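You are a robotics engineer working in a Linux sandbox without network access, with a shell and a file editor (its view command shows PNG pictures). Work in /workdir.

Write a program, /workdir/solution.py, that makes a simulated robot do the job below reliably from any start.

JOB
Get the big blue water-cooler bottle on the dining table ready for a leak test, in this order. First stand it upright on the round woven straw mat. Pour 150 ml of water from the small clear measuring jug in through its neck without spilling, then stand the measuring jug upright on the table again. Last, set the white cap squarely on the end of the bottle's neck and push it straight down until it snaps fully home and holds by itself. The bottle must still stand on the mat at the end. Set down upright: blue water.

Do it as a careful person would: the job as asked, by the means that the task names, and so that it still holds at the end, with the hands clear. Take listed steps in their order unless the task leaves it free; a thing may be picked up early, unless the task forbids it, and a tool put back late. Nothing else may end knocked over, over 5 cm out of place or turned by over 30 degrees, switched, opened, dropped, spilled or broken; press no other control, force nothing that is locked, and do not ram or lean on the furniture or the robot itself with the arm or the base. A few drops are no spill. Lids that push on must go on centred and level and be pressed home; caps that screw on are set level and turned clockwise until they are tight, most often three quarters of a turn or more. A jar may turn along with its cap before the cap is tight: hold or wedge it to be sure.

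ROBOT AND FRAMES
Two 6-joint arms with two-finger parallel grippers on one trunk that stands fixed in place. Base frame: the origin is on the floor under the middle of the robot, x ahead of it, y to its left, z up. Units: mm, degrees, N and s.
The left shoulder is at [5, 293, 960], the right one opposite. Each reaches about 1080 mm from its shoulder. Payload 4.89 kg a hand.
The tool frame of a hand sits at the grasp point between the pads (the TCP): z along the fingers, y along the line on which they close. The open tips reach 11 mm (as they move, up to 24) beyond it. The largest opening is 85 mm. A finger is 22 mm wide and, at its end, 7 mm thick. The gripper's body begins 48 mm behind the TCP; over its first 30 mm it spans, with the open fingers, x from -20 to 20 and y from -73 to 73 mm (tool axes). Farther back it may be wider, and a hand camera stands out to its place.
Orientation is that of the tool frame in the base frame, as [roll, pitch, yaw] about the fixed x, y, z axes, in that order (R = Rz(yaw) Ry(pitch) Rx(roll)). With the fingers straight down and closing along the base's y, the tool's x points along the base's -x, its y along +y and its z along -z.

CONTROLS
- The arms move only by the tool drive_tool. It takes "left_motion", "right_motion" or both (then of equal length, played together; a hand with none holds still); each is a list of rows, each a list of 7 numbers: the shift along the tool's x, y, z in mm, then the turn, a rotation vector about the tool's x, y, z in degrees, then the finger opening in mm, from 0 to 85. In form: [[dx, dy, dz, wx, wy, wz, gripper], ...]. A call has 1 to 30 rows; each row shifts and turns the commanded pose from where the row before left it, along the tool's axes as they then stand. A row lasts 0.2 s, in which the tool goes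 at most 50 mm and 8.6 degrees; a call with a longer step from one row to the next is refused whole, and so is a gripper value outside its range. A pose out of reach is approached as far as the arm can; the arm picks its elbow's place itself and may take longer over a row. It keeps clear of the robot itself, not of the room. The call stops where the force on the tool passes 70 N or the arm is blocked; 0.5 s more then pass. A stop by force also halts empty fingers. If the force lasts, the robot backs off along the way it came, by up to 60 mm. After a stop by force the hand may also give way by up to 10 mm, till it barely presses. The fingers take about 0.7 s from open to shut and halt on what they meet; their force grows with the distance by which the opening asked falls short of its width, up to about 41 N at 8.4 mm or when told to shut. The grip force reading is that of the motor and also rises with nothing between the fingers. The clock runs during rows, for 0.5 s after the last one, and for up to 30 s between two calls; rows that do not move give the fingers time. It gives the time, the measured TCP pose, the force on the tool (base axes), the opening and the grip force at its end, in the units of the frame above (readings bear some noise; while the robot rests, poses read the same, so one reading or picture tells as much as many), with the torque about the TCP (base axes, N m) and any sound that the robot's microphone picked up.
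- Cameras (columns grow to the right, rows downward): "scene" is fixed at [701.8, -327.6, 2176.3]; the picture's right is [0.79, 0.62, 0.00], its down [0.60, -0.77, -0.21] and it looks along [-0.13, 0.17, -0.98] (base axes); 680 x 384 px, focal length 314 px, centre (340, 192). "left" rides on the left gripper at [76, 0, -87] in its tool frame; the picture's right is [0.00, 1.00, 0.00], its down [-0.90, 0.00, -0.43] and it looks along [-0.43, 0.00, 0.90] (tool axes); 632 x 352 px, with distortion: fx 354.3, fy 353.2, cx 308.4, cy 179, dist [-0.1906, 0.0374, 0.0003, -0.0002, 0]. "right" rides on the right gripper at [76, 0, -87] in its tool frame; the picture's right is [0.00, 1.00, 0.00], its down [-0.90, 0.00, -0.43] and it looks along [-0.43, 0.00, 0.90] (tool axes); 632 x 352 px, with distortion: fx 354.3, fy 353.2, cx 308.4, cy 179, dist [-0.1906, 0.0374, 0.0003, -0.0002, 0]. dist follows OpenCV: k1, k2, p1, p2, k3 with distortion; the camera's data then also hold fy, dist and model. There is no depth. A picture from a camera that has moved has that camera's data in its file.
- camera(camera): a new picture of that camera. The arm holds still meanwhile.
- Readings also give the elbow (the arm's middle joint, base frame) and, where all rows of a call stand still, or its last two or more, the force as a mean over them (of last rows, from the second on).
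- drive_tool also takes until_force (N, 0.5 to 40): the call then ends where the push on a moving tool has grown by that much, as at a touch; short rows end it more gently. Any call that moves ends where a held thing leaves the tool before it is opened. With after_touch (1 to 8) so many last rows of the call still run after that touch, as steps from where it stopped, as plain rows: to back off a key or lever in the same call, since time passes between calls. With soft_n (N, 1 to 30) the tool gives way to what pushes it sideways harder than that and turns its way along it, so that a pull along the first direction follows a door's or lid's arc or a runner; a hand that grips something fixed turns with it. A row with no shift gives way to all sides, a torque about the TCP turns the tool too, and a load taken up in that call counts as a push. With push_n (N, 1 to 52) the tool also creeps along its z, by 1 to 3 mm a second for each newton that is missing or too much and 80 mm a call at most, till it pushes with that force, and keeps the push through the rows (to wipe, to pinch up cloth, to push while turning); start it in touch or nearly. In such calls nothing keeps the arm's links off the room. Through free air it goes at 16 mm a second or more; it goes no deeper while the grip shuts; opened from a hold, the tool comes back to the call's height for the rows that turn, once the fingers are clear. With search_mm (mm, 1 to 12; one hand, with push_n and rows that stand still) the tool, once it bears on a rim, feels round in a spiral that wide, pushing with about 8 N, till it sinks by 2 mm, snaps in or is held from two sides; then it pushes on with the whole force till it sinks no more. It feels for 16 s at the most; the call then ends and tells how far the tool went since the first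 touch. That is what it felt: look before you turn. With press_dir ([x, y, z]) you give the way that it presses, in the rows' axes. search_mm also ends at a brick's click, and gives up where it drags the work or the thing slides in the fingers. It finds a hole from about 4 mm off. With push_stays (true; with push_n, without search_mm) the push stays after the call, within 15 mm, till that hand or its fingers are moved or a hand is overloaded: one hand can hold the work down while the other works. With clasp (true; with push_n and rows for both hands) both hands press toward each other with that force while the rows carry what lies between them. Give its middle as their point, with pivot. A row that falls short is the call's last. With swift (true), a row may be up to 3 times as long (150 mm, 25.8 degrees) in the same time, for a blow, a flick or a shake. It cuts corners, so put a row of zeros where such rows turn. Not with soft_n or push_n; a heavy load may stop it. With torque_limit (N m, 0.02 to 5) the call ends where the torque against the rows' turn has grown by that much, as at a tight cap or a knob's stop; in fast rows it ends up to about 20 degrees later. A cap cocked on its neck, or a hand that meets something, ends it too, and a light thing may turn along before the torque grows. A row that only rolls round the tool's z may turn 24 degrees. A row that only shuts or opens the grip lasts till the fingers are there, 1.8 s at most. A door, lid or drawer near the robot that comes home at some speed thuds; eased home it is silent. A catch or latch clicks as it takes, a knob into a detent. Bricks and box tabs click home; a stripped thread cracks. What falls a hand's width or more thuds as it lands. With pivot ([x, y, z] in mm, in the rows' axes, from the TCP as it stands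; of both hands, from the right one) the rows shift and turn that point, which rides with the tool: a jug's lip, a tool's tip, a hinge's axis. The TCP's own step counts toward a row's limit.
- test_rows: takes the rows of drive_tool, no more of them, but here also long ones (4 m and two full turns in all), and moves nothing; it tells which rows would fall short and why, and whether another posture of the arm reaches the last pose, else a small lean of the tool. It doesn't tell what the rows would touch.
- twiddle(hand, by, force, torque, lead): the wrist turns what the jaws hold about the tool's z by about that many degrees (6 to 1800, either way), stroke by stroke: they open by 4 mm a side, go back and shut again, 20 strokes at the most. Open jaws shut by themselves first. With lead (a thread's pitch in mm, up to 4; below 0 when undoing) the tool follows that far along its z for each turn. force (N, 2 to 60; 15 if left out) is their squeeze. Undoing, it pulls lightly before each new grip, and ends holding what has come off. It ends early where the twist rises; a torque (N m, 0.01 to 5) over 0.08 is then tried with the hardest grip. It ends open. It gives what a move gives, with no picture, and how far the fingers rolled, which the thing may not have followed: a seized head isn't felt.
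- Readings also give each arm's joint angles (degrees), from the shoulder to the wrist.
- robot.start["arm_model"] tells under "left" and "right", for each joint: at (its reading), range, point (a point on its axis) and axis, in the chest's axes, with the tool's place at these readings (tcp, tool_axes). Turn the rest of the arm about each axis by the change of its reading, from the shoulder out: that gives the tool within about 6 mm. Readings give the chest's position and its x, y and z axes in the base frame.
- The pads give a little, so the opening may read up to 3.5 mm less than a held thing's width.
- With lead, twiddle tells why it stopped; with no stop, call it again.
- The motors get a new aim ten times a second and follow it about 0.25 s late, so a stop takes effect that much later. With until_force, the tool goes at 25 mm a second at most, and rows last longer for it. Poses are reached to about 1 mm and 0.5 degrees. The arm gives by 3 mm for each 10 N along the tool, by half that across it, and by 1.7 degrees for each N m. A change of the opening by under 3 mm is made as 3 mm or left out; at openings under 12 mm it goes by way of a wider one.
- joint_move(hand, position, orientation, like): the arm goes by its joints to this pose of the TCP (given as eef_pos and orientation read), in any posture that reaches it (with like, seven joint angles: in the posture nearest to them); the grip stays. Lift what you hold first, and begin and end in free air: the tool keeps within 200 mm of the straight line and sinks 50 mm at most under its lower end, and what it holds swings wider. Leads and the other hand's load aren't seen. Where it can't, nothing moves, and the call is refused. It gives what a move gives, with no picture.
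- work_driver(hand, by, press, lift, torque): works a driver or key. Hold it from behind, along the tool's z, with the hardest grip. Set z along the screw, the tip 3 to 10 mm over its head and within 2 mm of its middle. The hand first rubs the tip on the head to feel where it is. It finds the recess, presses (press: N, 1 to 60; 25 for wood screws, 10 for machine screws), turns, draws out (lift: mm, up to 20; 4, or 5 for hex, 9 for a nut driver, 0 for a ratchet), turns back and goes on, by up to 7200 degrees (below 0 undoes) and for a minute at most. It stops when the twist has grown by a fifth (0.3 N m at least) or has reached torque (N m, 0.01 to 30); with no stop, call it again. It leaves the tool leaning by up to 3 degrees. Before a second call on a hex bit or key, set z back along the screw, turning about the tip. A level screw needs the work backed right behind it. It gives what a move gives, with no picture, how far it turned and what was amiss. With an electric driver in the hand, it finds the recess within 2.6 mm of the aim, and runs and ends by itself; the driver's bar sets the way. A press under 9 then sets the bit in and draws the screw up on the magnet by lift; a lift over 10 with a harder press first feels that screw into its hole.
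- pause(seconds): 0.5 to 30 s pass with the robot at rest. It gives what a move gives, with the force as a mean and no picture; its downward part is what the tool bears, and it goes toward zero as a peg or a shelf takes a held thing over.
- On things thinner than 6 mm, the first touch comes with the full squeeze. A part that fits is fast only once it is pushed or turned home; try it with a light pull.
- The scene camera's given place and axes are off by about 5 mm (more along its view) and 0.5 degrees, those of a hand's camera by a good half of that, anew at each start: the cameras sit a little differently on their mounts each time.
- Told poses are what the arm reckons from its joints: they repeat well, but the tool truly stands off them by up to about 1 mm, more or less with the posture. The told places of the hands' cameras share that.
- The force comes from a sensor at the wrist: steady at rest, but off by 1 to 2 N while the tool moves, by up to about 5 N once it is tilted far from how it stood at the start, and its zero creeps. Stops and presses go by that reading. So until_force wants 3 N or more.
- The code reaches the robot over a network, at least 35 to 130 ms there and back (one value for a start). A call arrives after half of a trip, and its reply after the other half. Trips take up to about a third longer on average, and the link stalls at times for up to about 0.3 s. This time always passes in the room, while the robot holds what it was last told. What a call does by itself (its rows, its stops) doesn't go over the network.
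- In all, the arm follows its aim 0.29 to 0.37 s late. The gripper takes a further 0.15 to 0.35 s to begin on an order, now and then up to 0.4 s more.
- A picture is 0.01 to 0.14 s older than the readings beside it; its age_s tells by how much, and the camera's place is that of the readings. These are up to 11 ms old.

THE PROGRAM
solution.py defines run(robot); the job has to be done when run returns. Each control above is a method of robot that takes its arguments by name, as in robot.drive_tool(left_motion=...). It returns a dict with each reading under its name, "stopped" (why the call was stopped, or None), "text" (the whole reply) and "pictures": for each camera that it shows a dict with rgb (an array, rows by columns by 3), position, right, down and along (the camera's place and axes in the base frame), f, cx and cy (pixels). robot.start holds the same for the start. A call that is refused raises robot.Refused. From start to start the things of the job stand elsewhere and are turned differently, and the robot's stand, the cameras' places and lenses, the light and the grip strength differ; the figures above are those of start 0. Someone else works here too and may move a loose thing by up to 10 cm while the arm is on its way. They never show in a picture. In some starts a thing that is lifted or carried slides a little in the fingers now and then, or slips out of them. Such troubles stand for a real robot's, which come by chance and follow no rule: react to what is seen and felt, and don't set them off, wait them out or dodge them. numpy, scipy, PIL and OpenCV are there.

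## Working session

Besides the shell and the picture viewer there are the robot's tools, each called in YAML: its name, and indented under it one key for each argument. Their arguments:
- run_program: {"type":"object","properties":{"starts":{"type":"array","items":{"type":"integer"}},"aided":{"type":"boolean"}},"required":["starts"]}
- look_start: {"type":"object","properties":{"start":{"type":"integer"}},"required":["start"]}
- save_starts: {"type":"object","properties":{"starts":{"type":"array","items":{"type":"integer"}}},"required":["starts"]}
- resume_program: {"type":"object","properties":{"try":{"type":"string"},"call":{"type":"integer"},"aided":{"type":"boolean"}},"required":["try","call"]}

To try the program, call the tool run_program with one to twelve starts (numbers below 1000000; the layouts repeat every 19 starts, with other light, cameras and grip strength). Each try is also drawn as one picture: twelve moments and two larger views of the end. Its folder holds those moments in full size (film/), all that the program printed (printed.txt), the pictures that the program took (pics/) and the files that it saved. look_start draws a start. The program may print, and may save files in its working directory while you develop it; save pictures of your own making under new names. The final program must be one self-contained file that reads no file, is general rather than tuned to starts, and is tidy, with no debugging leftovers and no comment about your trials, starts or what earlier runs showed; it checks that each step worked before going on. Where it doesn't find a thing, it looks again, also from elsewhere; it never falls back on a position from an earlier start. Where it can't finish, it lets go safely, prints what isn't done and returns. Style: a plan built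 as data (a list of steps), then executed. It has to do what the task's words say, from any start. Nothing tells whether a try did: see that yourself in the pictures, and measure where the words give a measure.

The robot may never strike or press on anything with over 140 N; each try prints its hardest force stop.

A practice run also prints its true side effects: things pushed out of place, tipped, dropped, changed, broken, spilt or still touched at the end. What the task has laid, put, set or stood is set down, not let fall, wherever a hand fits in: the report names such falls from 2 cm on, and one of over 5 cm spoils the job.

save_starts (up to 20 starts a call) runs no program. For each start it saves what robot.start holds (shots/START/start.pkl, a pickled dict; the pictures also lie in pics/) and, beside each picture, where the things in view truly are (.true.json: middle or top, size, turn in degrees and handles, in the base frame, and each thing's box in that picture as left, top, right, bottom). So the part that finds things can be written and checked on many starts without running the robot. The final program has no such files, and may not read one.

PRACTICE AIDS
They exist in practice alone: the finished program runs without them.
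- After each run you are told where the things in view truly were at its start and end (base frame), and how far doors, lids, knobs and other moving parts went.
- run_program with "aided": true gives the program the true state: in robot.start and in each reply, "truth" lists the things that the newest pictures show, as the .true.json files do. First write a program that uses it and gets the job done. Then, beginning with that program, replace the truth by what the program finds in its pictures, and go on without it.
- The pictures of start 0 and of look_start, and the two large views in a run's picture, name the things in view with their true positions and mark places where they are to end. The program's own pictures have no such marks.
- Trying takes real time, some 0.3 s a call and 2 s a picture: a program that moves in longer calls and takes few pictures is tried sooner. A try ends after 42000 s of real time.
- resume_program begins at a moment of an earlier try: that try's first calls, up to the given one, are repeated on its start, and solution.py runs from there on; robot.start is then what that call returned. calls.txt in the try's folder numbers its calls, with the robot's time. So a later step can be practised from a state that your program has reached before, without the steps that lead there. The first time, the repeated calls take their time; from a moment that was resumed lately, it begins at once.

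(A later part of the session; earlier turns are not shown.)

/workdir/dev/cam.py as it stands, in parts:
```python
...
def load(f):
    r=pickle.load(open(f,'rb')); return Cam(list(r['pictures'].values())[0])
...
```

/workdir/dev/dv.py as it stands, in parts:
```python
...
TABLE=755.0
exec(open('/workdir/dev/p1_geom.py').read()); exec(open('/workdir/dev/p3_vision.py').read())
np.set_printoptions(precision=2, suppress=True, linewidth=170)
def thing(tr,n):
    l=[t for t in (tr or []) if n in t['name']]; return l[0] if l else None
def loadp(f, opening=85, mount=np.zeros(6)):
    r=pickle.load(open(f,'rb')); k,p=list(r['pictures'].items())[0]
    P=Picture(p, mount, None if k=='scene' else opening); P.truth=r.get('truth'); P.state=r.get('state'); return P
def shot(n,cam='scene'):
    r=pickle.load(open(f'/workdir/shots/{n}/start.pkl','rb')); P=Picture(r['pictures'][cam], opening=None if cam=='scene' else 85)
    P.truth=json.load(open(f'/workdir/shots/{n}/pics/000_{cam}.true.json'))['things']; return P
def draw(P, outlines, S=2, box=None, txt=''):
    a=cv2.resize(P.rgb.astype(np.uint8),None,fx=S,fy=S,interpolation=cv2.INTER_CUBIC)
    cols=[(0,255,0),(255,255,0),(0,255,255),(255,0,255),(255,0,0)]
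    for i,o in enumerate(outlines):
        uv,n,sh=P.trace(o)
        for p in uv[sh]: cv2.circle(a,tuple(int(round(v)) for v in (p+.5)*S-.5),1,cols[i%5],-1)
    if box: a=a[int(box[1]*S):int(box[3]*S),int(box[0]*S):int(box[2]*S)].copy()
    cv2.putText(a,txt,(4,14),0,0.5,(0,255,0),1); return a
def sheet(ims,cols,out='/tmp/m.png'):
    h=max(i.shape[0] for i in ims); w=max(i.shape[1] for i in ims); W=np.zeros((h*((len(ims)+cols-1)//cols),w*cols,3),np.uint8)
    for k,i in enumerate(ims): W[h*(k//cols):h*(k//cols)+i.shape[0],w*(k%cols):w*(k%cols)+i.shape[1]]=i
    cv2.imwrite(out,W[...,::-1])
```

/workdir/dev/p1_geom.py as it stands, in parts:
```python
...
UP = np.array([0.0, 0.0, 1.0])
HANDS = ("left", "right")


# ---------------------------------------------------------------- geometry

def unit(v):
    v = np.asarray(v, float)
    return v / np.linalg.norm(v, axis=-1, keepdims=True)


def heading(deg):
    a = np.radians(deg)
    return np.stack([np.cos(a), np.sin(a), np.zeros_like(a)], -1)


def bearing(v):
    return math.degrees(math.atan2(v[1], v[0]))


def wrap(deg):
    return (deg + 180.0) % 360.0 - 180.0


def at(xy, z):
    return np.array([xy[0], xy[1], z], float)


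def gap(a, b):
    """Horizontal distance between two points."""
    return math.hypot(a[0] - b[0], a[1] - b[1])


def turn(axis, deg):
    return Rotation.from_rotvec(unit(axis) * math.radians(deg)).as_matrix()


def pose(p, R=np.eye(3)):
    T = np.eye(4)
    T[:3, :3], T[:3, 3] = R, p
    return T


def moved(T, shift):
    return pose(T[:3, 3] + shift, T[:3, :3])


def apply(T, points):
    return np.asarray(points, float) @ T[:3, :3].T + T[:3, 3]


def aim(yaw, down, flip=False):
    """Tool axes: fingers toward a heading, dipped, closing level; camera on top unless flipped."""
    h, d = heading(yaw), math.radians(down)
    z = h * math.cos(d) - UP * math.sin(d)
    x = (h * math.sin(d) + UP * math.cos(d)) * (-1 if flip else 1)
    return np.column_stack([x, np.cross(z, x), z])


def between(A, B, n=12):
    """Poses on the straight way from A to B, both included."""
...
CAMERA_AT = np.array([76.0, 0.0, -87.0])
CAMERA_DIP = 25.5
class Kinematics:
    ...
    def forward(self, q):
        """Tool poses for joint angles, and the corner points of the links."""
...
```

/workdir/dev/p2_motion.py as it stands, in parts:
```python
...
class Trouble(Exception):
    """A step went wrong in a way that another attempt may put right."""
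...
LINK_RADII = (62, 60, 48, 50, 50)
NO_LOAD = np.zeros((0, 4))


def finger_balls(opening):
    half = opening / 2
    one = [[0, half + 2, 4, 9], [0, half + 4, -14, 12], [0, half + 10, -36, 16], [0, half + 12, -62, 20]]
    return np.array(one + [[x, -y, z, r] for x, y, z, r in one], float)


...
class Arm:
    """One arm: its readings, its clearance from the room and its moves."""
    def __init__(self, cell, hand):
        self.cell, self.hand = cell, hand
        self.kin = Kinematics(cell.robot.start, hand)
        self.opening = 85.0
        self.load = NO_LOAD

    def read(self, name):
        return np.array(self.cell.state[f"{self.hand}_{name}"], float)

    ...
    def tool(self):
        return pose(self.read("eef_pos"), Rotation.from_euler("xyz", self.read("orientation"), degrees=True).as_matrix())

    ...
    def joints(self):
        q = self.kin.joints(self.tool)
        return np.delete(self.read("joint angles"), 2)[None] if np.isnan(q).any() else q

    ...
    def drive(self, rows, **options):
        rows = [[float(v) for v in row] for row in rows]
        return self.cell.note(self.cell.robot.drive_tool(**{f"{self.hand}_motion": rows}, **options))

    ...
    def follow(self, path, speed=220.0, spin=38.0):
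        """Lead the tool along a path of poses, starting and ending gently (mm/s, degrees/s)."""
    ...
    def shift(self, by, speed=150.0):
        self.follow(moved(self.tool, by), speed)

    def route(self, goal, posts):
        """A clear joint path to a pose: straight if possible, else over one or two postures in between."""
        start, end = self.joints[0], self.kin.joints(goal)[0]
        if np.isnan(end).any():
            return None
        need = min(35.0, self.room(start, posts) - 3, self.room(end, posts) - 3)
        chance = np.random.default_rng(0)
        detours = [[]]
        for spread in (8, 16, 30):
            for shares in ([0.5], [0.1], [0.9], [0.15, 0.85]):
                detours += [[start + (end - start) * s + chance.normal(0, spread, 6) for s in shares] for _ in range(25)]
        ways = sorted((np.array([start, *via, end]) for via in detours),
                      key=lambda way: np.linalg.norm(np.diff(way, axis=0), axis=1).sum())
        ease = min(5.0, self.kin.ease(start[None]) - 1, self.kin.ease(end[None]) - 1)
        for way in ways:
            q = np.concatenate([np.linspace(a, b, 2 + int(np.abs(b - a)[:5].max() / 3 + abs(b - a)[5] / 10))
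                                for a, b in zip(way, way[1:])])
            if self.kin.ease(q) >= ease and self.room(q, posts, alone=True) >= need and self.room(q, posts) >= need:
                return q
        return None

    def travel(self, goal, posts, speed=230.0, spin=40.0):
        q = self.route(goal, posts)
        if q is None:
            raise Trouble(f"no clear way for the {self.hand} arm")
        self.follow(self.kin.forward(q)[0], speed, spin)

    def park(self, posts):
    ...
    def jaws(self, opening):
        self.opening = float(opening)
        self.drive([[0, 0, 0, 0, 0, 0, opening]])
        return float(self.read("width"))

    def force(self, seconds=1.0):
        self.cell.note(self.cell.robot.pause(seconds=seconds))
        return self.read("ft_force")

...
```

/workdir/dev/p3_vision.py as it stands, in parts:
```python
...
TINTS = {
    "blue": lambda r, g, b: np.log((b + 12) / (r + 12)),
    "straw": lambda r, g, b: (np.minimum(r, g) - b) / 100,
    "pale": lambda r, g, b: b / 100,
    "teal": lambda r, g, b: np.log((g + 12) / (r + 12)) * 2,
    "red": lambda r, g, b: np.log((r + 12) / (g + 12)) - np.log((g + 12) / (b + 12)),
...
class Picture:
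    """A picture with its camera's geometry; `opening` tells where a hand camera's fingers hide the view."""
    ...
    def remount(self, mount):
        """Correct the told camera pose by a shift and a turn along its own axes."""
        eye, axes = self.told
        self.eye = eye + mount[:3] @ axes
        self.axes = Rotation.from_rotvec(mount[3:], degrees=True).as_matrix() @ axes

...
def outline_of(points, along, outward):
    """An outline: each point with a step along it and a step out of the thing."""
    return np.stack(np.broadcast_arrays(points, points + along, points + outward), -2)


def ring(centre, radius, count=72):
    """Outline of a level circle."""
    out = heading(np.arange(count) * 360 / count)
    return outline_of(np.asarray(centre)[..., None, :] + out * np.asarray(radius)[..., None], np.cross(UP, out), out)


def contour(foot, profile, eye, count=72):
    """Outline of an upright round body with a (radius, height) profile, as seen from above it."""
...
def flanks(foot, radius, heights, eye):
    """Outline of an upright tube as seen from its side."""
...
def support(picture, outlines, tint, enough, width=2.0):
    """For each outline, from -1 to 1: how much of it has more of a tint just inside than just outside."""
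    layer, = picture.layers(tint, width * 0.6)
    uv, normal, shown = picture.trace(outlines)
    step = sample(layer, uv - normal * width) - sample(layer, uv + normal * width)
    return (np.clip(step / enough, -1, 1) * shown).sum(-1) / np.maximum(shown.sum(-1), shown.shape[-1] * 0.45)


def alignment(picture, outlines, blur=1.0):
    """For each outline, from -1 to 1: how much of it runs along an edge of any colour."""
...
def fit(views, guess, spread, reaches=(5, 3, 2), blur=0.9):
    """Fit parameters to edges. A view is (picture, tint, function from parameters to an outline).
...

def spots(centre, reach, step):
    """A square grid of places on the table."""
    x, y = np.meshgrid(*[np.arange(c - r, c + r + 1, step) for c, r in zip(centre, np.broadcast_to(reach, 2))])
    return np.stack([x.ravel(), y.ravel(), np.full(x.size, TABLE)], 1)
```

```bash
cd /workdir; cat > /tmp/t.py <<'E'
exec(open('/workdir/dev/dv.py').read())
from scipy.interpolate import CubicSpline
A=np.array([0,18,36,54,72,90.]); a=np.arange(0,80,7.)
def prof(p):
    rho=CubicSpline(A,np.r_[133,p[:5]],bc_type=((1,0),(2,0)))(a)
    return [(129,0),(133,20)]+list(zip(rho*np.cos(np.radians(a)),300+rho*np.sin(np.radians(a))))
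fs=sorted(glob.glob('runs/007_start*/v0*neck_pre.pkl'))+['runs/003_start0/v01_right_neck_pre.pkl','runs/002_start0/neck_60.pkl','runs/002_start0/neck_20.pkl','runs/003_start0/v06_right_obs.pkl','runs/006_start0/v04_right_pour45.pkl']
Ps=[loadp(f) for f in fs]; Bs=[]
for P in Ps:
    t=thing(P.truth,'gallon'); Bs.append(at(t['centre'],t['foot_top_z'][0]))
views=[(P,'blue',(lambda p,P=P,i=i:contour(Bs[i]+at(p[5+2*i:7+2*i],0),prof(p[:5]),P.eye,90))) for i,P in enumerate(Ps)]
p,q=fit(views,[135,130,120,110,108]+[0,0]*len(Ps),[10]*5+[1,1]*(len(Ps)-3)+[.1,.1]*3,(25,12,8,4,2))
print(p[:5],q); print(p[5:].reshape(-1,2).T); pr=prof(p[:5]); print(np.array(pr).round().astype(int).tolist())
for P,B in zip(Ps,Bs):
    w,q=fit([(P,'blue',lambda w:contour(at(w,B[2]),pr,P.eye,90))],B[:2],20); print(w-B[:2],round(q,2),end=' ')
sheet([draw(Ps[i],[views[i][2](p)],1.1) for i in (0,12,-3,-2)],2)
E
python3 /tmp/t.py
```

```text
[136.   128.83 105.91 118.31 107.85] 0.8662337662337662
[[ 1.79 -2.45  1.11  3.38  0.27  1.26  5.9  -3.44  2.74 -2.33 -1.3  -4.11  1.97  1.93 -0.    0.02  0.02]
 [-0.36 -1.04  0.82  2.69 -0.24 -6.04  1.85  0.1  -0.97  5.23 -1.53  4.82  2.17  2.76 -0.02 -0.    0.  ]]
[[129, 0], [133, 20], [133, 300], [133, 316], [131, 333], [127, 349], [119, 363], [106, 375], [89, 380], [72, 383], [59, 388], [50, 399], [40, 410], [27, 415]]
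[ 1.83 -0.43] 0.9 [-2.44 -1.06] 0.89 [1.12 0.86] 0.92 [3.26 2.81] 0.89 [ 0.29 -0.29] 0.92 [ 1.33 -6.04] 0.79 [5.9  1.91] 0.92 [-3.46  0.05] 0.92 [ 2.76 -0.99] 1.0 [-2.32  5.28] 0.86 [-1.45 -1.53] 0.81 [-4.13  4.9 ] 0.88 [2.08 2.21] 0.87 [2.01 2.78] 0.93 [-0.53 -3.47] 0.94 [ 1.5  -0.75] 0.97 [ 1.48 -0.46] 1.0 
```

```bash
cd /workdir; python3 - <<'E'
import pickle,numpy as np
r=pickle.load(open('shots/0/start.pkl','rb')); print(r.keys()); print(r['arm_model']['left']['range']); print(r['text'][:600])
E
cat runs/003_start0/printed.txt | head -30; cat runs/003_start0/calls.txt | head -30
cat > /tmp/t.py <<'E'
exec(open('/workdir/dev/dv.py').read())
TINTS['light']=lambda r,g,b: g/100
L={}
for s in range(19):
    P=shot(s); g=spots((750,100),(400,700),9.5)
    sc=support(P,ring(g+UP*4,140,32),'light',0.3,2); i=sc.argmax(); far=np.linalg.norm(g-g[i],axis=1)>60
    m,_=fit([(P,None,lambda p:ring(at(p,759),140))],g[i,:2],50,(3,2))
    s2=support(P,contour(g,[(31,0),(31,32)],P.eye,24),'pale',0.9,2); c,_=fit([(P,'pale',lambda p:ring(at(p,787),31))],g[s2.argmax(),:2],50,(3,2))
    M=np.array(thing(P.truth,'mat')['centre'][:2]); j=thing(P.truth,'measuring'); J=np.array(j['centre'][:2])-23.5*heading(j['yaw'])[:2]
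    C=c-(m-M); B=np.array(thing(P.truth,'gallon')['centre'][:2]); tb=thing(P.truth,'table')
    L[s]=dict(bottle=B,mat=M,jug=J,yaw=j['yaw'],cap=C)
    print(s,f'{sc[i]:.2f}/{sc[far].max():.2f}',B,M,J.round(),j['yaw'],C.round(),'cap-mat',round(gap(C,M)),'jug-mat',round(gap(J,M)),'handle-mat',round(gap(J+heading(j['yaw'])[:2]*59,M)))
pickle.dump(L,open('dev/layouts.pkl','wb'))
E
python3 /tmp/t.py
```

```text
dict_keys(['stopped', 'text', 't', 'left_eef_pos', 'left_orientation', 'left_ft_force', 'left_moment', 'left_width', 'left_grip_force', 'left_joint angles', 'left_elbow', 'right_eef_pos', 'right_orientation', 'right_ft_force', 'right_moment', 'right_width', 'right_grip_force', 'right_joint angles', 'right_elbow', 'chest position', 'chest axes', 'pictures', 'arm_model'])
[[-170.0, 170.0], [-95.0, 112.0], [0.0, 0.0], [2.0, 164.0], [-66.0, 273.0], [-170.0, 170.0], [-175.0, 175.0]]
t: 0.0
left_eef_pos: [360.7, 144.8, 1443.5]
left_orientation: [179.9, -0.1, 180.0]
left_ft_force: [0.0, 0.0, 0.0]
left_moment: [0.0, 0.0, 0.0]
left_width: 85.1
left_grip_force: 0.0
left_joint angles: [23.3, 4.8, 0.0, 34.8, 39.5, 90.0, 23.3]
left_elbow: [89.7, 399.9, 1383.9]
right_eef_pos: [352.3, -162.9, 1443.9]
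right_orientation: [-180.0, 0.0, 180.0]
right_ft_force: [0.0, 0.0, 0.0]
right_moment: [0.0, 0.0, 0.0]
right_width: 85.1
right_grip_force: 0.1
right_joint angles: [21.2, 1.9, 0.0, 37.9, 39.9, 90.0, 21.2]
right_elbow: [71.0, -407.9, 1385.0]
chest position: [-0.0, 0.0, 960.1]
chest axes: 
(1.0, -45, 40, 85)
open t 14.7 [ 665.2 -367.5 1207.5] [180.  -50.   40.4] F [-0.9 -1.   0.4] M [ 0.05 -0.08  0.1 ] w 85.1 0.0
shut t 19.3 [ 665.3 -367.4 1207.6] [179.9 -50.   40.4] F [-0.5 -2.7  0.6] M [ 0.05 -0.14  0.08] w 55.2 40.4
lifted t 24.2 [ 666.1 -367.8 1224.6] [-179.8  -49.9   40.1] F [-1.1 -1.2 -7.3] M [ 0.1  -0.13  0.1 ] w 54.9 40.7
carried t 35.6 [ 594.7  107.3 1225.7] [-179.7  -49.8   84.6] F [-2.  -1.7 -7.5] M [ 0.17 -0.3  -0.09] w 54.9 40.2
   stopped: stopped in row 5 (right hand): the force on the tool changed by as much as was asked; the commanded pose now lies on the row's line, as far along as the tool got
    ["stopped in row 5 (right hand): the force on the tool changed by as much as was asked; the commanded pose now lies on the row's line, as far along as the tool got"]
True
touch t 37.2 [ 594.8  107.3 1222.5] [-179.6  -49.9   84.6] F [-2.7 -2.1 -6. ] M [ 0.24 -0.33 -0.11] w 54.9 40.8
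down t 38.8 [ 594.8  107.4 1222.5] [-179.7  -49.8   84.6] F [-2.6 -2.1 -7.3] M [ 0.19 -0.35 -0.14] w 54.9 41.0
open t 41.8 [ 594.8  107.4 1222.6] [-179.7  -49.8   84.6] F [-2.2 -1.9  0. ] M [ 0.17 -0.31 -0.1 ] w 85.1 0.0
[{'name': 'five-gallon water jug', 'centre': [591.0, 107.0, 998.0], 'size': [270.0, 257.0, 478.0], 'yaw': 33.0, 'tilt': 0, 'foot_top_z': [759.0, 1237.0]}, {'name': 'woven place mat', 'centre': [595.0, 107.0, 757.0], 'size': [280.0, 280.0, 4.0], 'yaw': -166.0, 'tilt': 0, 'foot_top_z': [755.0, 759.0]}, {'name': 'measuring jug', 'centre': [739.0, 501.0, 818.0], 'size': [133.0, 86.0, 125.0], 'yaw': 59.0, 'tilt': 0, 'foot_top_z': [755.0, 880.0], 'handles': [[769.0, 552.0, 827.0]]}, {'name': 'dining table', 'top': [650.0, 50.0, 755.0], 'size': [1240.0, 380.0], 'yaw': 90.0}]
open t 66.9 [765.  544.6 857.7] [-1.799e+02  1.000e-01 -1.209e+02] F [ 0.4 -1.1  0.6] M [ 0.16  0.06 -0.01] w 50.4 0.1
open t 69.4 [765.  544.6 857.7] [-1.799e+02  1.000e-01 -1.209e+02] F [ 0.2 -0.9  0.7] M [0.14 0.03 0.  ] w 50.4 0.1
open t 72.0 [765.  544.6 857.7] [-1.799e+02  1.000e-01 -1.209e+02] F [ 0.6 -1.1  1.1] M [0.17 0.07 0.01] w 50.4 0.1
open t 74.5 [765.  544.6 857.7] [-1.799e+02  1.000e-01 -1.209e+02] F [ 0.5 -0.9  1. ] M [ 0.13  0.05 -0.01] w 50.4 0.0
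shut t 77.7 [765.1 544.7 857.7] [-1.799e+02  1.000e-01 -1.209e+02] F [ 0.6 -0.5  0.8] M [ 0.1  -0.12  0.04] w 10.9 41.1
lifted t 82.5 [765.1 544.9 878.1] [ 1.797e+02 -1.000e-01 -1.209e+02] F [ 0.3 -1.  -3.8] M [ 0.28 -0.05 -0.01] w 10.9 40.4
lifted t 85.1 [765.1 544.9 878.1] [ 1.797e+02 -1.000e-01 -1.209e+02] F [ 0.4 -0.8 -3.4] M [ 0.26 -0.05 -0.02] w 10.9 40.8
lifted t 87.6 [765.1 544.9 878.1] [ 1.797e+02 -1.000e-01 -1.209e+02] F [ 0.4 -0.9 -3.3] M [ 0.28 -0.04 -0.01] w 10.9 40.7
lifted t 90.2 [765.1 544.9 878.1] [ 1.797e+02 -1.000e-01 -1.209e+02] F [ 0.3 -1.  -3.4] M [ 0.27 -0.02 -0.03] w 10.9 40.8
lifted10 t 100.7 [765.1 544.9 878.1] [ 1.797e+02 -1.000e-01 -1.209e+02] F [ 0.2 -1.  -3.1] M [ 0.25 -0.01 -0.03] w 10.9 40.5
lifted10 t 111.3 [765.1 544.9 878.1] [ 1.797e+02 -1.000e-01 -1.209e+02] F [ 0.2 -1.1 -3.2] M [ 0.27 -0.02 -0.02] w 10.9 40.5
t: 111.3
left_eef_pos: [765.1, 544.9, 878.1]
left_orientation: [179.7, -0.1, -120.9]
left_ft_force: [0.2, -1.1, -3.2]
left_mean force: [0.23, -1.05, -3.23]
left_moment: [0.27, -0.02, -0.02]
left_width: 10.9
1 3.9 s drive_tool
2 9.4 s drive_tool
3 9.4 s camera
4 12.1 s drive_tool
5 12.2 s camera
6 14.7 s pause
7 16.8 s drive_tool
8 19.3 s pause
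9 21.6 s drive_tool
10 24.2 s pause
11 24.2 s camera
12 28.5 s drive_tool
13 33.1 s drive_tool
14 35.6 s pause
15 37.2 s drive_tool
16 38.8 s pause
17 40.2 s drive_tool
18 41.8 s pause
19 42.0 s camera
20 44.4 s drive_tool
21 44.5 s camera
22 50.8 s drive_tool
23 57.0 s drive_tool
24 57.0 s camera
25 60.7 s drive_tool
26 60.8 s camera
27 64.2 s drive_tool
28 64.3 s camera
29 66.9 s pause
30 69.4 s pause
0 1.00/0.54 [ 666. -368.] [595. 107.] [727. 481.] 59.0 [850. 201.] cap-mat 272 jug-mat 396 handle-mat 454
1 0.95/0.45 [ 624. -378.] [543. 124.] [723. 460.] 114.0 [849. 149.] cap-mat 307 jug-mat 381 handle-mat 419
2 0.80/0.48 [ 555. -233.] [541.  72.] [507. 345.] 49.0 [849. 252.] cap-mat 357 jug-mat 275 handle-mat 318
3 1.00/0.51 [ 664. -179.] [641. 235.] [546. 528.] -118.0 [850. 200.] cap-mat 212 jug-mat 308 handle-mat 270
4 1.00/0.43 [ 544. -150.] [575. 194.] [504. 475.] -137.0 [851. 200.] cap-mat 276 jug-mat 290 handle-mat 266
5 0.92/0.39 [ 657. -197.] [559. 181.] [712. 412.] -5.0 [849. 197.] cap-mat 290 jug-mat 277 handle-mat 309
6 1.00/0.39 [ 568. -312.] [766.  38.] [549. 344.] 128.0 [849. 252.] cap-mat 229 jug-mat 375 handle-mat 434
7 0.68/0.39 [ 736. -382.] [552.  26.] [513. 413.] -127.0 [850. 201.] cap-mat 345 jug-mat 389 handle-mat 348
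8 0.96/0.49 [ 701. -328.] [572. 167.] [478. 515.] 99.0 [850. 147.] cap-mat 278 jug-mat 360 handle-mat 419
9 0.92/0.55 [ 640. -276.] [566. 123.] [574. 536.] -82.0 [850. 250.] cap-mat 311 jug-mat 413 handle-mat 355
10 0.58/0.49 [ 668. -297.] [541.  53.] [790. 558.] -22.0 [852. 199.] cap-mat 343 jug-mat 563 handle-mat 570
11 1.00/0.39 [ 617. -366.] [624.  80.] [566. 360.] 144.0 [900. 199.] cap-mat 300 jug-mat 286 handle-mat 332
12 0.94/0.47 [ 721. -367.] [551. 124.] [772. 486.] 133.0 [848. 199.] cap-mat 306 jug-mat 424 handle-mat 443
13 0.76/0.44 [ 678. -230.] [542. 144.] [797. 436.] -167.0 [849. 200.] cap-mat 312 jug-mat 388 handle-mat 342
14 0.98/0.43 [ 581. -278.] [553. 145.] [811. 474.] 166.0 [849. 199.] cap-mat 300 jug-mat 418 handle-mat 398
15 1.00/0.44 [ 611. -397.] [581.  94.] [740. 456.] 5.0 [850. 146.] cap-mat 274 jug-mat 395 handle-mat 427
16 0.82/0.55 [ 658. -212.] [589. 256.] [835. 440.] 39.0 [901. 200.] cap-mat 317 jug-mat 307 handle-mat 366
17 0.84/0.59 [ 598. -221.] [544. 194.] [570. 485.] -14.0 [850. 200.] cap-mat 306 jug-mat 292 handle-mat 289
18 0.87/0.53 [ 640. -108.] [596. 287.] [549. 542.] -34.0 [900. 202.] cap-mat 316 jug-mat 260 handle-mat 222
```

```bash
cd /workdir; cat > dev/p4_find.py <<'E'


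# ---------------------------------------------------------------- finding the things

def jug_contour(foot, eye, count):
    return contour(foot, [(JUG_RADIUS - 3, 0), (RIM_RADIUS, JUG_HEIGHT)], eye, count)


# For each thing: its outline from (foot, eye, number of points), its tint, and a clear step of that tint.
LOOKS = {
    "bottle": (lambda foot, eye, count: contour(foot, BOTTLE_PROFILE, eye, count), "blue", 0.25),
    "mat": (lambda foot, eye, count: ring(foot + UP * MAT_HEIGHT, MAT_RADIUS, count), "straw", 0.2),
    "cap": (lambda foot, eye, count: ring(foot + UP * CAP_HEIGHT, CAP_RADIUS, count), "pale", 0.8),
    "jug": (jug_contour, "blue", 0.3),
}


def find(picture, name, near, reach, floor=TABLE, avoid=(), least=0.5):
    """The foot of a thing that stands within reach of a place, or None."""
    shape, tint, enough = LOOKS[name]
    step = 2 * math.sqrt(np.prod(np.broadcast_to(reach, 2)) / 10000)
    places = spots(near, reach, step, floor)
    for xy, radius in avoid:
        places = places[np.linalg.norm(places[:, :2] - xy[:2], axis=1) > radius]
    scale = picture.focal[0] / np.linalg.norm(picture.eye - shape(at(near, floor), picture.eye, 8)[:, 0], axis=1).min()
    width = max(2.0, 0.7 * step * scale)
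    outlines = shape(places, picture.eye, 32)
    score = (support(picture, outlines, tint, enough, width) + alignment(picture, outlines, width * 0.6)) / 2
    if score.max() < least:
        return None
    xy, share = fit([(picture, None if name == "mat" else tint, lambda p: shape(at(p, floor), picture.eye, 96))],
                    places[score.argmax(), :2], 30, (width + 2, 3, 2))
    return at(xy, floor) if share > 0.4 else None


def find_water(picture, near, reach):
    """The middle of the water's surface in the standing jug, or None."""
    step = max(1.5, reach / 40)
    places = np.concatenate([spots(near, reach, step, TABLE + level) for level in (25, 40, 55, 70, 85)])
    score = support(picture, ring(places, WATER_RADIUS, 24), "teal", 0.25, 4.0)
    if score.max() < 0.5:
        return None
    middle, share = fit([(picture, "teal", lambda p: ring(p, WATER_RADIUS, 120))], places[score.argmax()], 30, (8, 4, 2))
    return middle if share > 0.75 else None


def handle_outline(foot, yaws):
    """Both sides of the handle's upper and lower bar."""
    out = heading(np.asarray(yaws, float))[..., None, :]
    side = np.cross(UP, out) * np.repeat([[-1.0], [1.0]], 16, 0)
    radii = np.tile(np.r_[np.linspace(49, 78, 11), np.linspace(50, 72, 5)], 2)[:, None]
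    heights = np.tile([BAR_HEIGHT] * 11 + [30.0] * 5, 2)[:, None]
    return outline_of(foot + out * radii + side * BAR_RADIUS + UP * heights, out, side)


def find_handle(picture, foot):
    """The heading of the jug's handle, or None."""
    yaws = np.arange(0, 360, 0.5)
    score = alignment(picture, handle_outline(foot, yaws), 1.2)
    yaw = yaws[score.argmax()]
    rival = score[np.abs(wrap(yaws - yaw)) > 14].max()
    return yaw if score.max() > max(0.2, 1.4 * rival) else None


def neck_outline(foot, eye):
    """The neck's two sides and the shoulder behind it, as seen from near its height."""
    heights = np.linspace(BOTTLE_HEIGHT - 38, BOTTLE_HEIGHT - 6, 16)
    return flanks(foot, NECK_RADIUS, heights, eye)


def find_neck(pictures, near, reach=14.0):
    """The foot of the bottle whose neck these near-level pictures show, or None."""
    places = spots(near, reach, 1.0, near[2])
    score = np.mean([support(p, neck_outline(places, p.eye), "blue", 0.25) for p in pictures], 0)
    best = np.argmax(score - np.linalg.norm(places - near, axis=1) / (20 * reach))
    xy, share = fit([(p, "blue", lambda xy, p=p: neck_outline(at(xy, near[2]), p.eye)) for p in pictures],
                    places[best, :2], 3.0, (3, 2))
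    return at(xy, near[2]) if score[best] > 0.6 and share > 0.6 else None


def true_mount(pictures, caps):
    """The camera's offset on its mount that makes its views of the cap agree, and what misfit is left."""
    rims = []
    for picture, cap in zip(pictures, caps):
        top, _ = fit([(picture, "pale", lambda p: ring(p, CAP_RADIUS, 96))], cap + UP * CAP_HEIGHT, 20)
        rims.append(ring(top, CAP_RADIUS, 24)[:, 0] - picture.eye)
    seen = [rim @ picture.axes.T for rim, picture in zip(rims, pictures)]

    def misses(p):
        result = [p[:3] / 12, p[3:6] / 1.2, [(p[8] - CAP_RADIUS) / 0.6]]
        for picture, rays in zip(pictures, seen):
            picture.remount(p[:6])
            rays = rays @ picture.axes
            rim = picture.eye + rays * (TABLE + CAP_HEIGHT - picture.eye[2]) / rays[:, 2:]
            result.append(np.linalg.norm(rim[:, :2] - p[6:8], axis=1) - p[8])
        return np.concatenate(result)

    result = optimize.least_squares(misses, [0, 0, 0, 0, 0, 0, *caps[-1][:2], CAP_RADIUS])
    return result.x, np.abs(result.fun[7:]).max()
E
python3 - <<'E'
s=open('/workdir/dev/p3_vision.py').read()
s=s.replace('''def spots(centre, reach, step):
    """A square grid of places on the table."""''','''def spots(centre, reach, step, height):
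    """A level grid of places."""''').replace("np.full(x.size, TABLE)","np.full(x.size, height)")
open('/workdir/dev/p3_vision.py','w').write(s)
s=open('/workdir/dev/p1_geom.py').read()
s=s.replace('''HANDS = ("left", "right")
''','''HANDS = ("left", "right")

# What is asked, and the sizes of the things (mm).
POUR_ML = 150.0
TABLE = 755.0
TABLE_MIDDLE, TABLE_REACH = (780.0, 80.0), (400.0, 680.0)
MAT_RADIUS, MAT_HEIGHT = 140.0, 4.0
BOTTLE_RADIUS, BOTTLE_HEIGHT, NECK_RADIUS = 135.0, 478.0, 27.5
BOTTLE_PROFILE = [(129, 0), (133, 20), (133, 316), (131, 333), (127, 349), (119, 363), (106, 375), (89, 380)]
JUG_RADIUS, JUG_HEIGHT, JUG_FLOOR, RIM_RADIUS, WATER_RADIUS = 43.0, 125.0, 3.0, 44.7, 40.8
BAR_RADIUS, BAR_HEIGHT = 5.3, 109.0
CAP_RADIUS, CAP_HEIGHT = 31.0, 32.0
''')
open('/workdir/dev/p1_geom.py','w').write(s)
s=open('/workdir/dev/dv.py').read()
s=s.replace("exec(open('/workdir/dev/p3_vision.py').read())","exec(open('/workdir/dev/p3_vision.py').read()); exec(open('/workdir/dev/p4_find.py').read())")
open('/workdir/dev/dv.py','w').write(s)
E
cat > /tmp/t.py <<'E'
exec(open('/workdir/dev/dv.py').read())
L=pickle.load(open('dev/layouts.pkl','rb'))
for s in range(19):
    P=shot(s); out=f'{s:2d}'; av=[]; t0=time.time()
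    for k,r in (('bottle',150),('mat',0),('cap',60),('jug',0)):
        p=find(P,k,TABLE_MIDDLE,TABLE_REACH,avoid=av)
        lo=next((l for l in np.arange(0.95,0.3,-0.05) if find(P,k,TABLE_MIDDLE,TABLE_REACH,avoid=av,least=l) is not None),0)
        rv=next((l for l in np.arange(0.8,0.25,-0.1) if find(P,k,TABLE_MIDDLE,TABLE_REACH,avoid=av+[(p,60)],least=l) is not None),0)
        out+=f' | {k} {lo:.2f}/{rv:.1f} {np.round(p[:2]-L[s][k]).astype(int)}'; av.append((p,r))
    print(out)
E
time python3 /tmp/t.py
```

```text
 0 | bottle 0.80/0.0 [3 5] | mat 0.90/0.0 [-2 13] | cap 0.90/0.0 [-2 13] | jug 0.70/0.0 [-2 20]
 1 | bottle 0.80/0.4 [-2  5] | mat 0.85/0.0 [-7  9] | cap 0.90/0.4 [-7  9] | jug 0.70/0.5 [-7 13]
 2 | bottle 0.70/0.0 [12 -9] | mat 0.75/0.0 [ 9 -7] | cap 0.90/0.0 [ 9 -7] | jug 0.65/0.0 [ 8 -4]
 3 | bottle 0.80/0.3 [-1 -3] | mat 0.85/0.3 [-4 -4] | cap 0.90/0.0 [-4 -4] | jug 0.75/0.0 [-7 -4]
 4 | bottle 0.75/0.3 [5 6] | mat 0.90/0.0 [1 9] | cap 0.90/0.0 [1 9] | jug 0.70/0.0 [-1 11]
 5 | bottle 0.75/0.0 [-2 -8] | mat 0.85/0.0 [-3 -8] | cap 0.90/0.4 [-3 -8] | jug 0.70/0.0 [ 1 -9]
 6 | bottle 0.70/0.0 [-1  5] | mat 0.85/0.0 [-6 12] | cap 0.90/0.0 [-6 12] | jug 0.75/0.0 [-11  15]
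 7 | bottle 0.80/0.0 [ 4 -6] | mat 0.70/0.0 [ 0 -3] | cap 0.95/0.7 [ 0 -3] | jug 0.75/0.0 [-3 -3]
 8 | bottle 0.80/0.0 [ 7 -1] | mat 0.85/0.0 [8 4] | cap 0.90/0.0 [8 4] | jug 0.55/0.0 [11  8]
 9 | bottle 0.80/0.0 [11 -3] | mat 0.80/0.0 [9 1] | cap 0.90/0.4 [9 1] | jug 0.70/0.0 [8 0]
10 | bottle 0.80/0.0 [ 4 -4] | mat 0.75/0.0 [-1  4] | cap 0.90/0.4 [-1  4] | jug 0.75/0.0 [3 9]
11 | bottle 0.75/0.0 [5 1] | mat 0.80/0.0 [3 2] | cap 0.85/0.0 [3 2] | jug 0.75/0.0 [4 5]
12 | bottle 0.85/0.0 [-4 12] | mat 0.85/0.0 [-7 15] | cap 0.90/0.4 [-7 15] | jug 0.75/0.0 [-8 18]
13 | bottle 0.75/0.0 [2 2] | mat 0.75/0.0 [0 4] | cap 0.95/0.4 [0 4] | jug 0.75/0.0 [-2  5]
14 | bottle 0.80/0.5 [-4 10] | mat 0.85/0.3 [-8 14] | cap 0.90/0.4 [-8 14] | jug 0.75/0.0 [-10  16]
15 | bottle 0.80/0.0 [ 5 -3] | mat 0.85/0.0 [ 4 -1] | cap 0.90/0.4 [ 4 -1] | jug 0.75/0.6 [10 -1]
16 | bottle 0.80/0.0 [ 15 -16] | mat 0.75/0.0 [ 14 -15] | cap 0.90/0.0 [ 14 -15] | jug 0.70/0.0 [ 16 -12]
17 | bottle 0.75/0.0 [  6 -10] | mat 0.80/0.0 [ 4 -7] | cap 0.90/0.0 [ 4 -8] | jug 0.75/0.0 [ 5 -6]
18 | bottle 0.75/0.3 [ 0 -3] | mat 0.80/0.0 [-7 -2] | cap 0.95/0.0 [-7 -2] | jug 0.75/0.0 [-8 -2]
real	3m25.001s
user	3m10.369s
sys	0m13.789s
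```

```bash
cd /workdir; python3 - <<'E'
s=open('dev/p4_find.py').read()
s=s.replace('''# For each thing: its outline from (foot, eye, number of points), its tint, and a clear step of that tint.
LOOKS = {
    "bottle": (lambda foot, eye, count: contour(foot, BOTTLE_PROFILE, eye, count), "blue", 0.25),
    "mat": (lambda foot, eye, count: ring(foot + UP * MAT_HEIGHT, MAT_RADIUS, count), "straw", 0.2),
    "cap": (lambda foot, eye, count: ring(foot + UP * CAP_HEIGHT, CAP_RADIUS, count), "pale", 0.8),
    "jug": (jug_contour, "blue", 0.3),
}


def find(picture, name, near, reach, floor=TABLE, avoid=(), least=0.5):
    """The foot of a thing that stands within reach of a place, or None."""
    shape, tint, enough = LOOKS[name]
''','''# For each thing: its outline from (foot, eye, number of points), its tint, a clear step of that tint,
# and the least score that counts as seen.
LOOKS = {
    "bottle": (lambda foot, eye, count: contour(foot, BOTTLE_PROFILE, eye, count), "blue", 0.25, 0.55),
    "mat": (lambda foot, eye, count: ring(foot + UP * MAT_HEIGHT, MAT_RADIUS, count), "straw", 0.2, 0.35),
    "cap": (lambda foot, eye, count: ring(foot + UP * CAP_HEIGHT, CAP_RADIUS, count), "pale", 0.8, 0.7),
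    "jug": (jug_contour, "blue", 0.3, 0.45),
}


def find(picture, name, near, reach, floor=TABLE, avoid=()):
    """The foot of a thing that stands within reach of a place, or None."""
    shape, tint, enough, least = LOOKS[name]
''')
open('dev/p4_find.py','w').write(s)

s=open('dev/p2_motion.py').read()
s=s.replace('''        self.opening = 85.0
        self.load = NO_LOAD
''','''        self.opening = 85.0
        self.mount = np.zeros(6)
        self.holds, self.grip, self.load = None, None, NO_LOAD
''')
s=s.replace('''                detours += [[start + (end - start) * s + chance.normal(0, spread, 6) for s in shares] for _ in range(25)]
''','''                detours += [[start + (end - start) * s + chance.normal(0, spread, 4) @ SWERVES for s in shares]
                            for _ in range(25)]
''')
s=s.replace('''NO_LOAD = np.zeros((0, 4))
''','''NO_LOAD = np.zeros((0, 4))
# Changes of the six joints that leave the tool's slope as it is.
SWERVES = np.array([[1, 0, 0, 0, 0, 0], [0, 1, 0, 1, 0, 0], [0, 0, 1, 1, 0, 0], [0, 0, 0, 0, 0, 0.3]])
''')
s=s.replace('''        self.follow(self.kin.forward(q)[0], speed, spin)
''','''        path = self.kin.forward(q)[0]
        if self.holds == "jug":
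            lean = np.cross(path[:, :3, :3] @ self.grip[:3, 2], UP)
            path[:, :3, :3] = Rotation.from_rotvec(lean).as_matrix() @ path[:, :3, :3]
        self.follow(path, speed, spin)
''')
s=s[:s.index('    def force(self')]+'''    def lift_force(self):
        return self.read("ft_force")[2]

    def touch_down(self, reach, force=4.0, step=2.0):
        """Lower the tool until it meets something; tell whether it did."""
        count = min(30, math.ceil(reach / step))
        down = self.tool[:3, :3].T @ -UP * reach / count
        return bool(self.drive([[*down, 0, 0, 0, self.opening]] * count, until_force=force)["stopped"])

    def grasp(self, name, grip):
        """Shut the fingers on a thing whose foot has the pose `grip` in the tool frame."""
        before = self.opening
        self.holds, self.grip = name, grip
        self.load = np.column_stack([apply(grip, LOADS[name][:, :3]), LOADS[name][:, 3]])
        self.jaws(0)
        if not self.holding():
            self.release(before)
            raise Trouble(f"the fingers missed the {name}")

    def holding(self):
        return self.holds is not None and abs(self.read("width") - GRIP_WIDTHS[self.holds]) < 5

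    def release(self, opening):
        self.holds, self.grip, self.load = None, None, NO_LOAD
        self.jaws(opening)

    def set_down(self, height):
        """Lower the held thing until a top at about this height bears it."""
        def over():
            return (self.tool @ self.grip)[2, 3] - height

        if over() > 25:
            self.shift(-UP * (over() - 18), 140)
        hanging = self.lift_force()
        for _ in range(5):
            self.touch_down(over() + 6, 5.0)
            if self.lift_force() - hanging > 2.5 or over() < -2:
                return

    def view(self):
        data = self.cell.robot.camera(camera=self.hand)["pictures"][self.hand]
        return Picture(data, self.mount, float(self.read("width")))

    def best(self, choices, posts, **how):
        """The easiest of several paths (arrays of poses), each given with a penalty; None if none is clear."""
        here = self.joints[0]

        def merit(choice):
            path, penalty = choice
            rate = self.rate(path, posts, **how)
            return rate - penalty - np.abs(self.kin.joints(path[0]) - here).max() / 900 if rate > 0.15 else -np.inf

        merits = [merit(choice) for choice in choices]
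        return choices[int(np.argmax(merits))][0] if max(merits) > -np.inf else None


def viewpoint(target, yaw, down, distance, flip=False):
    """Tool pose whose camera looks at a point from this heading, dip and distance."""
    R = aim(yaw, down + (CAMERA_DIP if flip else -CAMERA_DIP), flip)
    return pose(np.asarray(target) - aim(yaw, down)[:, 2] * distance - R @ CAMERA_AT, R)
'''
s=s.replace('''

def finger_balls''','''# Balls that wrap a carried thing (x, y, z from its foot, and radius), and its width between the fingers.
LOADS = {"jug": np.array([[0, 0, 45, 45], [0, 0, 20, 52], [0, 0, 100, 52], [-70, 0, 45, 20]], float),
         "cap": np.array([[x, y, 16, 18] for x in (-14, 14) for y in (-14, 14)], float),
         "bottle": NO_LOAD}
GRIP_WIDTHS = {"jug": 2 * BAR_RADIUS, "cap": 2 * CAP_RADIUS - 1.5, "bottle": 2 * NECK_RADIUS}


def finger_balls''',1)
open('dev/p2_motion.py','w').write(s)
E
cat > /tmp/t.py <<'E'
exec(open('/workdir/dev/dv.py').read()); exec(open('/workdir/dev/p2_motion.py').read())
L=pickle.load(open('dev/layouts.pkl','rb'))
class Rb: start=pickle.load(open('shots/0/start.pkl','rb'))
class C: robot=Rb; state=Rb.start
C.arms=[Arm(C,h) for h in HANDS]; l,r=C.arms
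def bposts(B): return [(B, 136, 1110), (B, 100, 1145), (B, 38, 1175), (B, 29, 1238)]
def jgrip(J,y,roll,tw):
    bar=pose(at(J,TABLE),turn(UP,y+180))@pose([-59,0,109],turn(UP,tw)@turn([1,0,0],roll))
    return bar@pose([0,0,-4],np.diag([1.,-1,-1]))
rng=np.random.default_rng(0)
for s,d in L.items():
    M=d['mat']; posts=bposts(M); out=f'{s:2d} jug'
    def jr(J,y,rolls=(0,)): return max(l.rate(between(G,moved(G,UP*130),4),posts,opening=36,alone=True) for ro in rolls for tw in (0,-9,9) for G in [jgrip(J,y,ro,tw)])
    out+=f' {jr(d["jug"],d["yaw"]):.2f}'
    rs=[]; 
    for k in range(20):
        J=d['jug']+heading(rng.uniform(0,360))[:2]*rng.uniform(50,100)
        if gap(J,M)>190 and gap(J+heading(d['yaw'])[:2]*80,M)>150: rs.append((jr(J,d['yaw']),jr(J,d['yaw'],(0,-15,15,-28,28))))
    rs=np.array(rs); out+=f' moved bad {(rs[:,0]<.15).sum()},{(rs[:,1]<.15).sum()}/{len(rs)} | cap'
    for dn in (35,45,60):
        c=[(round(l.rate(between(moved(G,-G[:3,2]*80),G,3),posts,opening=80,alone=True,enough=8),2),-abs(y),y) for y in range(-90,91,15) for G in [pose(at(d['cap'],TABLE+24),aim(y,dn))]]
        n=[y for y in range(-120,61,15) if l.rate(between(pose(at(M,1310),aim(y,dn)),pose(at(M,1229),aim(y,dn)),2),posts[:2],opening=62,alone=True)>0.6]
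        out+=f' {dn}:{max(c)[0]}@{max(c)[2]} n{len(n)}'
    for fl in (False,True):
        v=[y for y in range(-150,91,15) if l.rate(viewpoint(at(M,1215),y,18,220,fl)[None],posts,alone=True)>0.5]; out+=f' | v{v[:1]+v[-1:]}{len(v)}'
    py=bearing(l.kin.base-at(M,0)); out+=f' | obs {r.rate(viewpoint(at(M,1260),py-90,12,270)[None],posts,alone=True):.2f}'
    print(out)
E
python3 /tmp/t.py
```

```text
 0 jug 1.00 moved bad 0,0/20 | cap 35:0.97@-45 n10 45:1.0@-45 n10 60:1.0@-45 n10 | v[-120, -105]2 | v[-120, 60]13 | obs 0.38
 1 jug 1.00 moved bad 0,0/20 | cap 35:0.95@-60 n10 45:1.0@-60 n10 60:1.0@-60 n10 | v[-120, -105]2 | v[-120, 75]14 | obs 0.27
 2 jug 1.00 moved bad 0,0/18 | cap 35:1.0@-45 n9 45:1.0@-45 n11 60:1.0@-45 n11 | v[-120, -105]2 | v[-120, 60]13 | obs 0.29
 3 jug 1.00 moved bad 1,0/20 | cap 35:0.11@-90 n9 45:-2.36@-90 n9 60:-6.21@-90 n9 | v[-105, -90]2 | v[-105, 75]13 | obs 0.47
 4 jug 0.85 moved bad 1,0/20 | cap 35:0.79@-90 n10 45:1.0@-75 n10 60:1.0@-90 n10 | v[-120, -90]3 | v[-120, 75]14 | obs 0.34
 5 jug 1.00 moved bad 4,0/20 | cap 35:0.89@-60 n10 45:1.0@-75 n10 60:1.0@-75 n10 | v[-120, -90]3 | v[-120, 75]14 | obs 0.30
 6 jug 1.00 moved bad 0,0/20 | cap 35:1.0@-45 n5 45:1.0@-45 n5 60:1.0@-45 n1 | v[]0 | v[-90, 30]9 | obs 0.56
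 7 jug 1.00 moved bad 0,0/20 | cap 35:0.97@-45 n10 45:1.0@-45 n10 60:1.0@-45 n10 | v[-120, -120]1 | v[-120, 45]12 | obs 0.37
 8 jug 1.00 moved bad 0,0/20 | cap 35:0.78@-75 n10 45:1.0@-75 n10 60:1.0@-90 n10 | v[-120, -105]2 | v[-120, 75]14 | obs 0.32
 9 jug 1.00 moved bad 0,0/20 | cap 35:1.0@-45 n10 45:1.0@-45 n10 60:1.0@-45 n10 | v[-120, -105]2 | v[-120, 60]13 | obs 0.31
10 jug 1.00 moved bad 2,0/20 | cap 35:0.97@-45 n9 45:1.0@-45 n10 60:1.0@-45 n10 | v[-120, -120]1 | v[-120, 60]13 | obs 0.31
11 jug 1.00 moved bad 0,0/20 | cap 35:0.96@-45 n8 45:1.0@-45 n9 60:1.0@-45 n8 | v[-105, -105]1 | v[-105, 60]12 | obs 0.44
12 jug 1.00 moved bad 0,0/20 | cap 35:0.97@-45 n10 45:1.0@-45 n10 60:1.0@-45 n10 | v[-120, -105]2 | v[-120, 60]13 | obs 0.28
13 jug 0.18 moved bad 1,0/20 | cap 35:0.97@-45 n10 45:1.0@-45 n10 60:1.0@-60 n10 | v[-120, -105]2 | v[-120, 75]14 | obs 0.26
14 jug 1.00 moved bad 0,0/20 | cap 35:0.97@-45 n10 45:1.0@-60 n10 60:1.0@-60 n10 | v[-120, -105]2 | v[-120, 75]14 | obs 0.29
15 jug 1.00 moved bad 0,0/20 | cap 35:0.96@-60 n10 45:1.0@-60 n10 60:1.0@-60 n10 | v[-120, -105]2 | v[-120, 60]13 | obs 0.36
16 jug 1.00 moved bad 7,0/20 | cap 35:-1.0@0 n10 45:-0.14@-75 n10 60:0.05@-75 n10 | v[-120, -90]3 | v[-120, 90]15 | obs 0.39
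17 jug 1.00 moved bad 4,0/20 | cap 35:0.89@-60 n10 45:1.0@-60 n10 60:1.0@-75 n10 | v[-120, -90]3 | v[-120, 75]14 | obs 0.28
18 jug 0.57 moved bad 6,0/16 | cap 35:-1.0@0 n10 45:-1.0@0 n10 60:-1.0@90 n10 | v[-105, -90]2 | v[-105, 90]14 | obs 0.43
```

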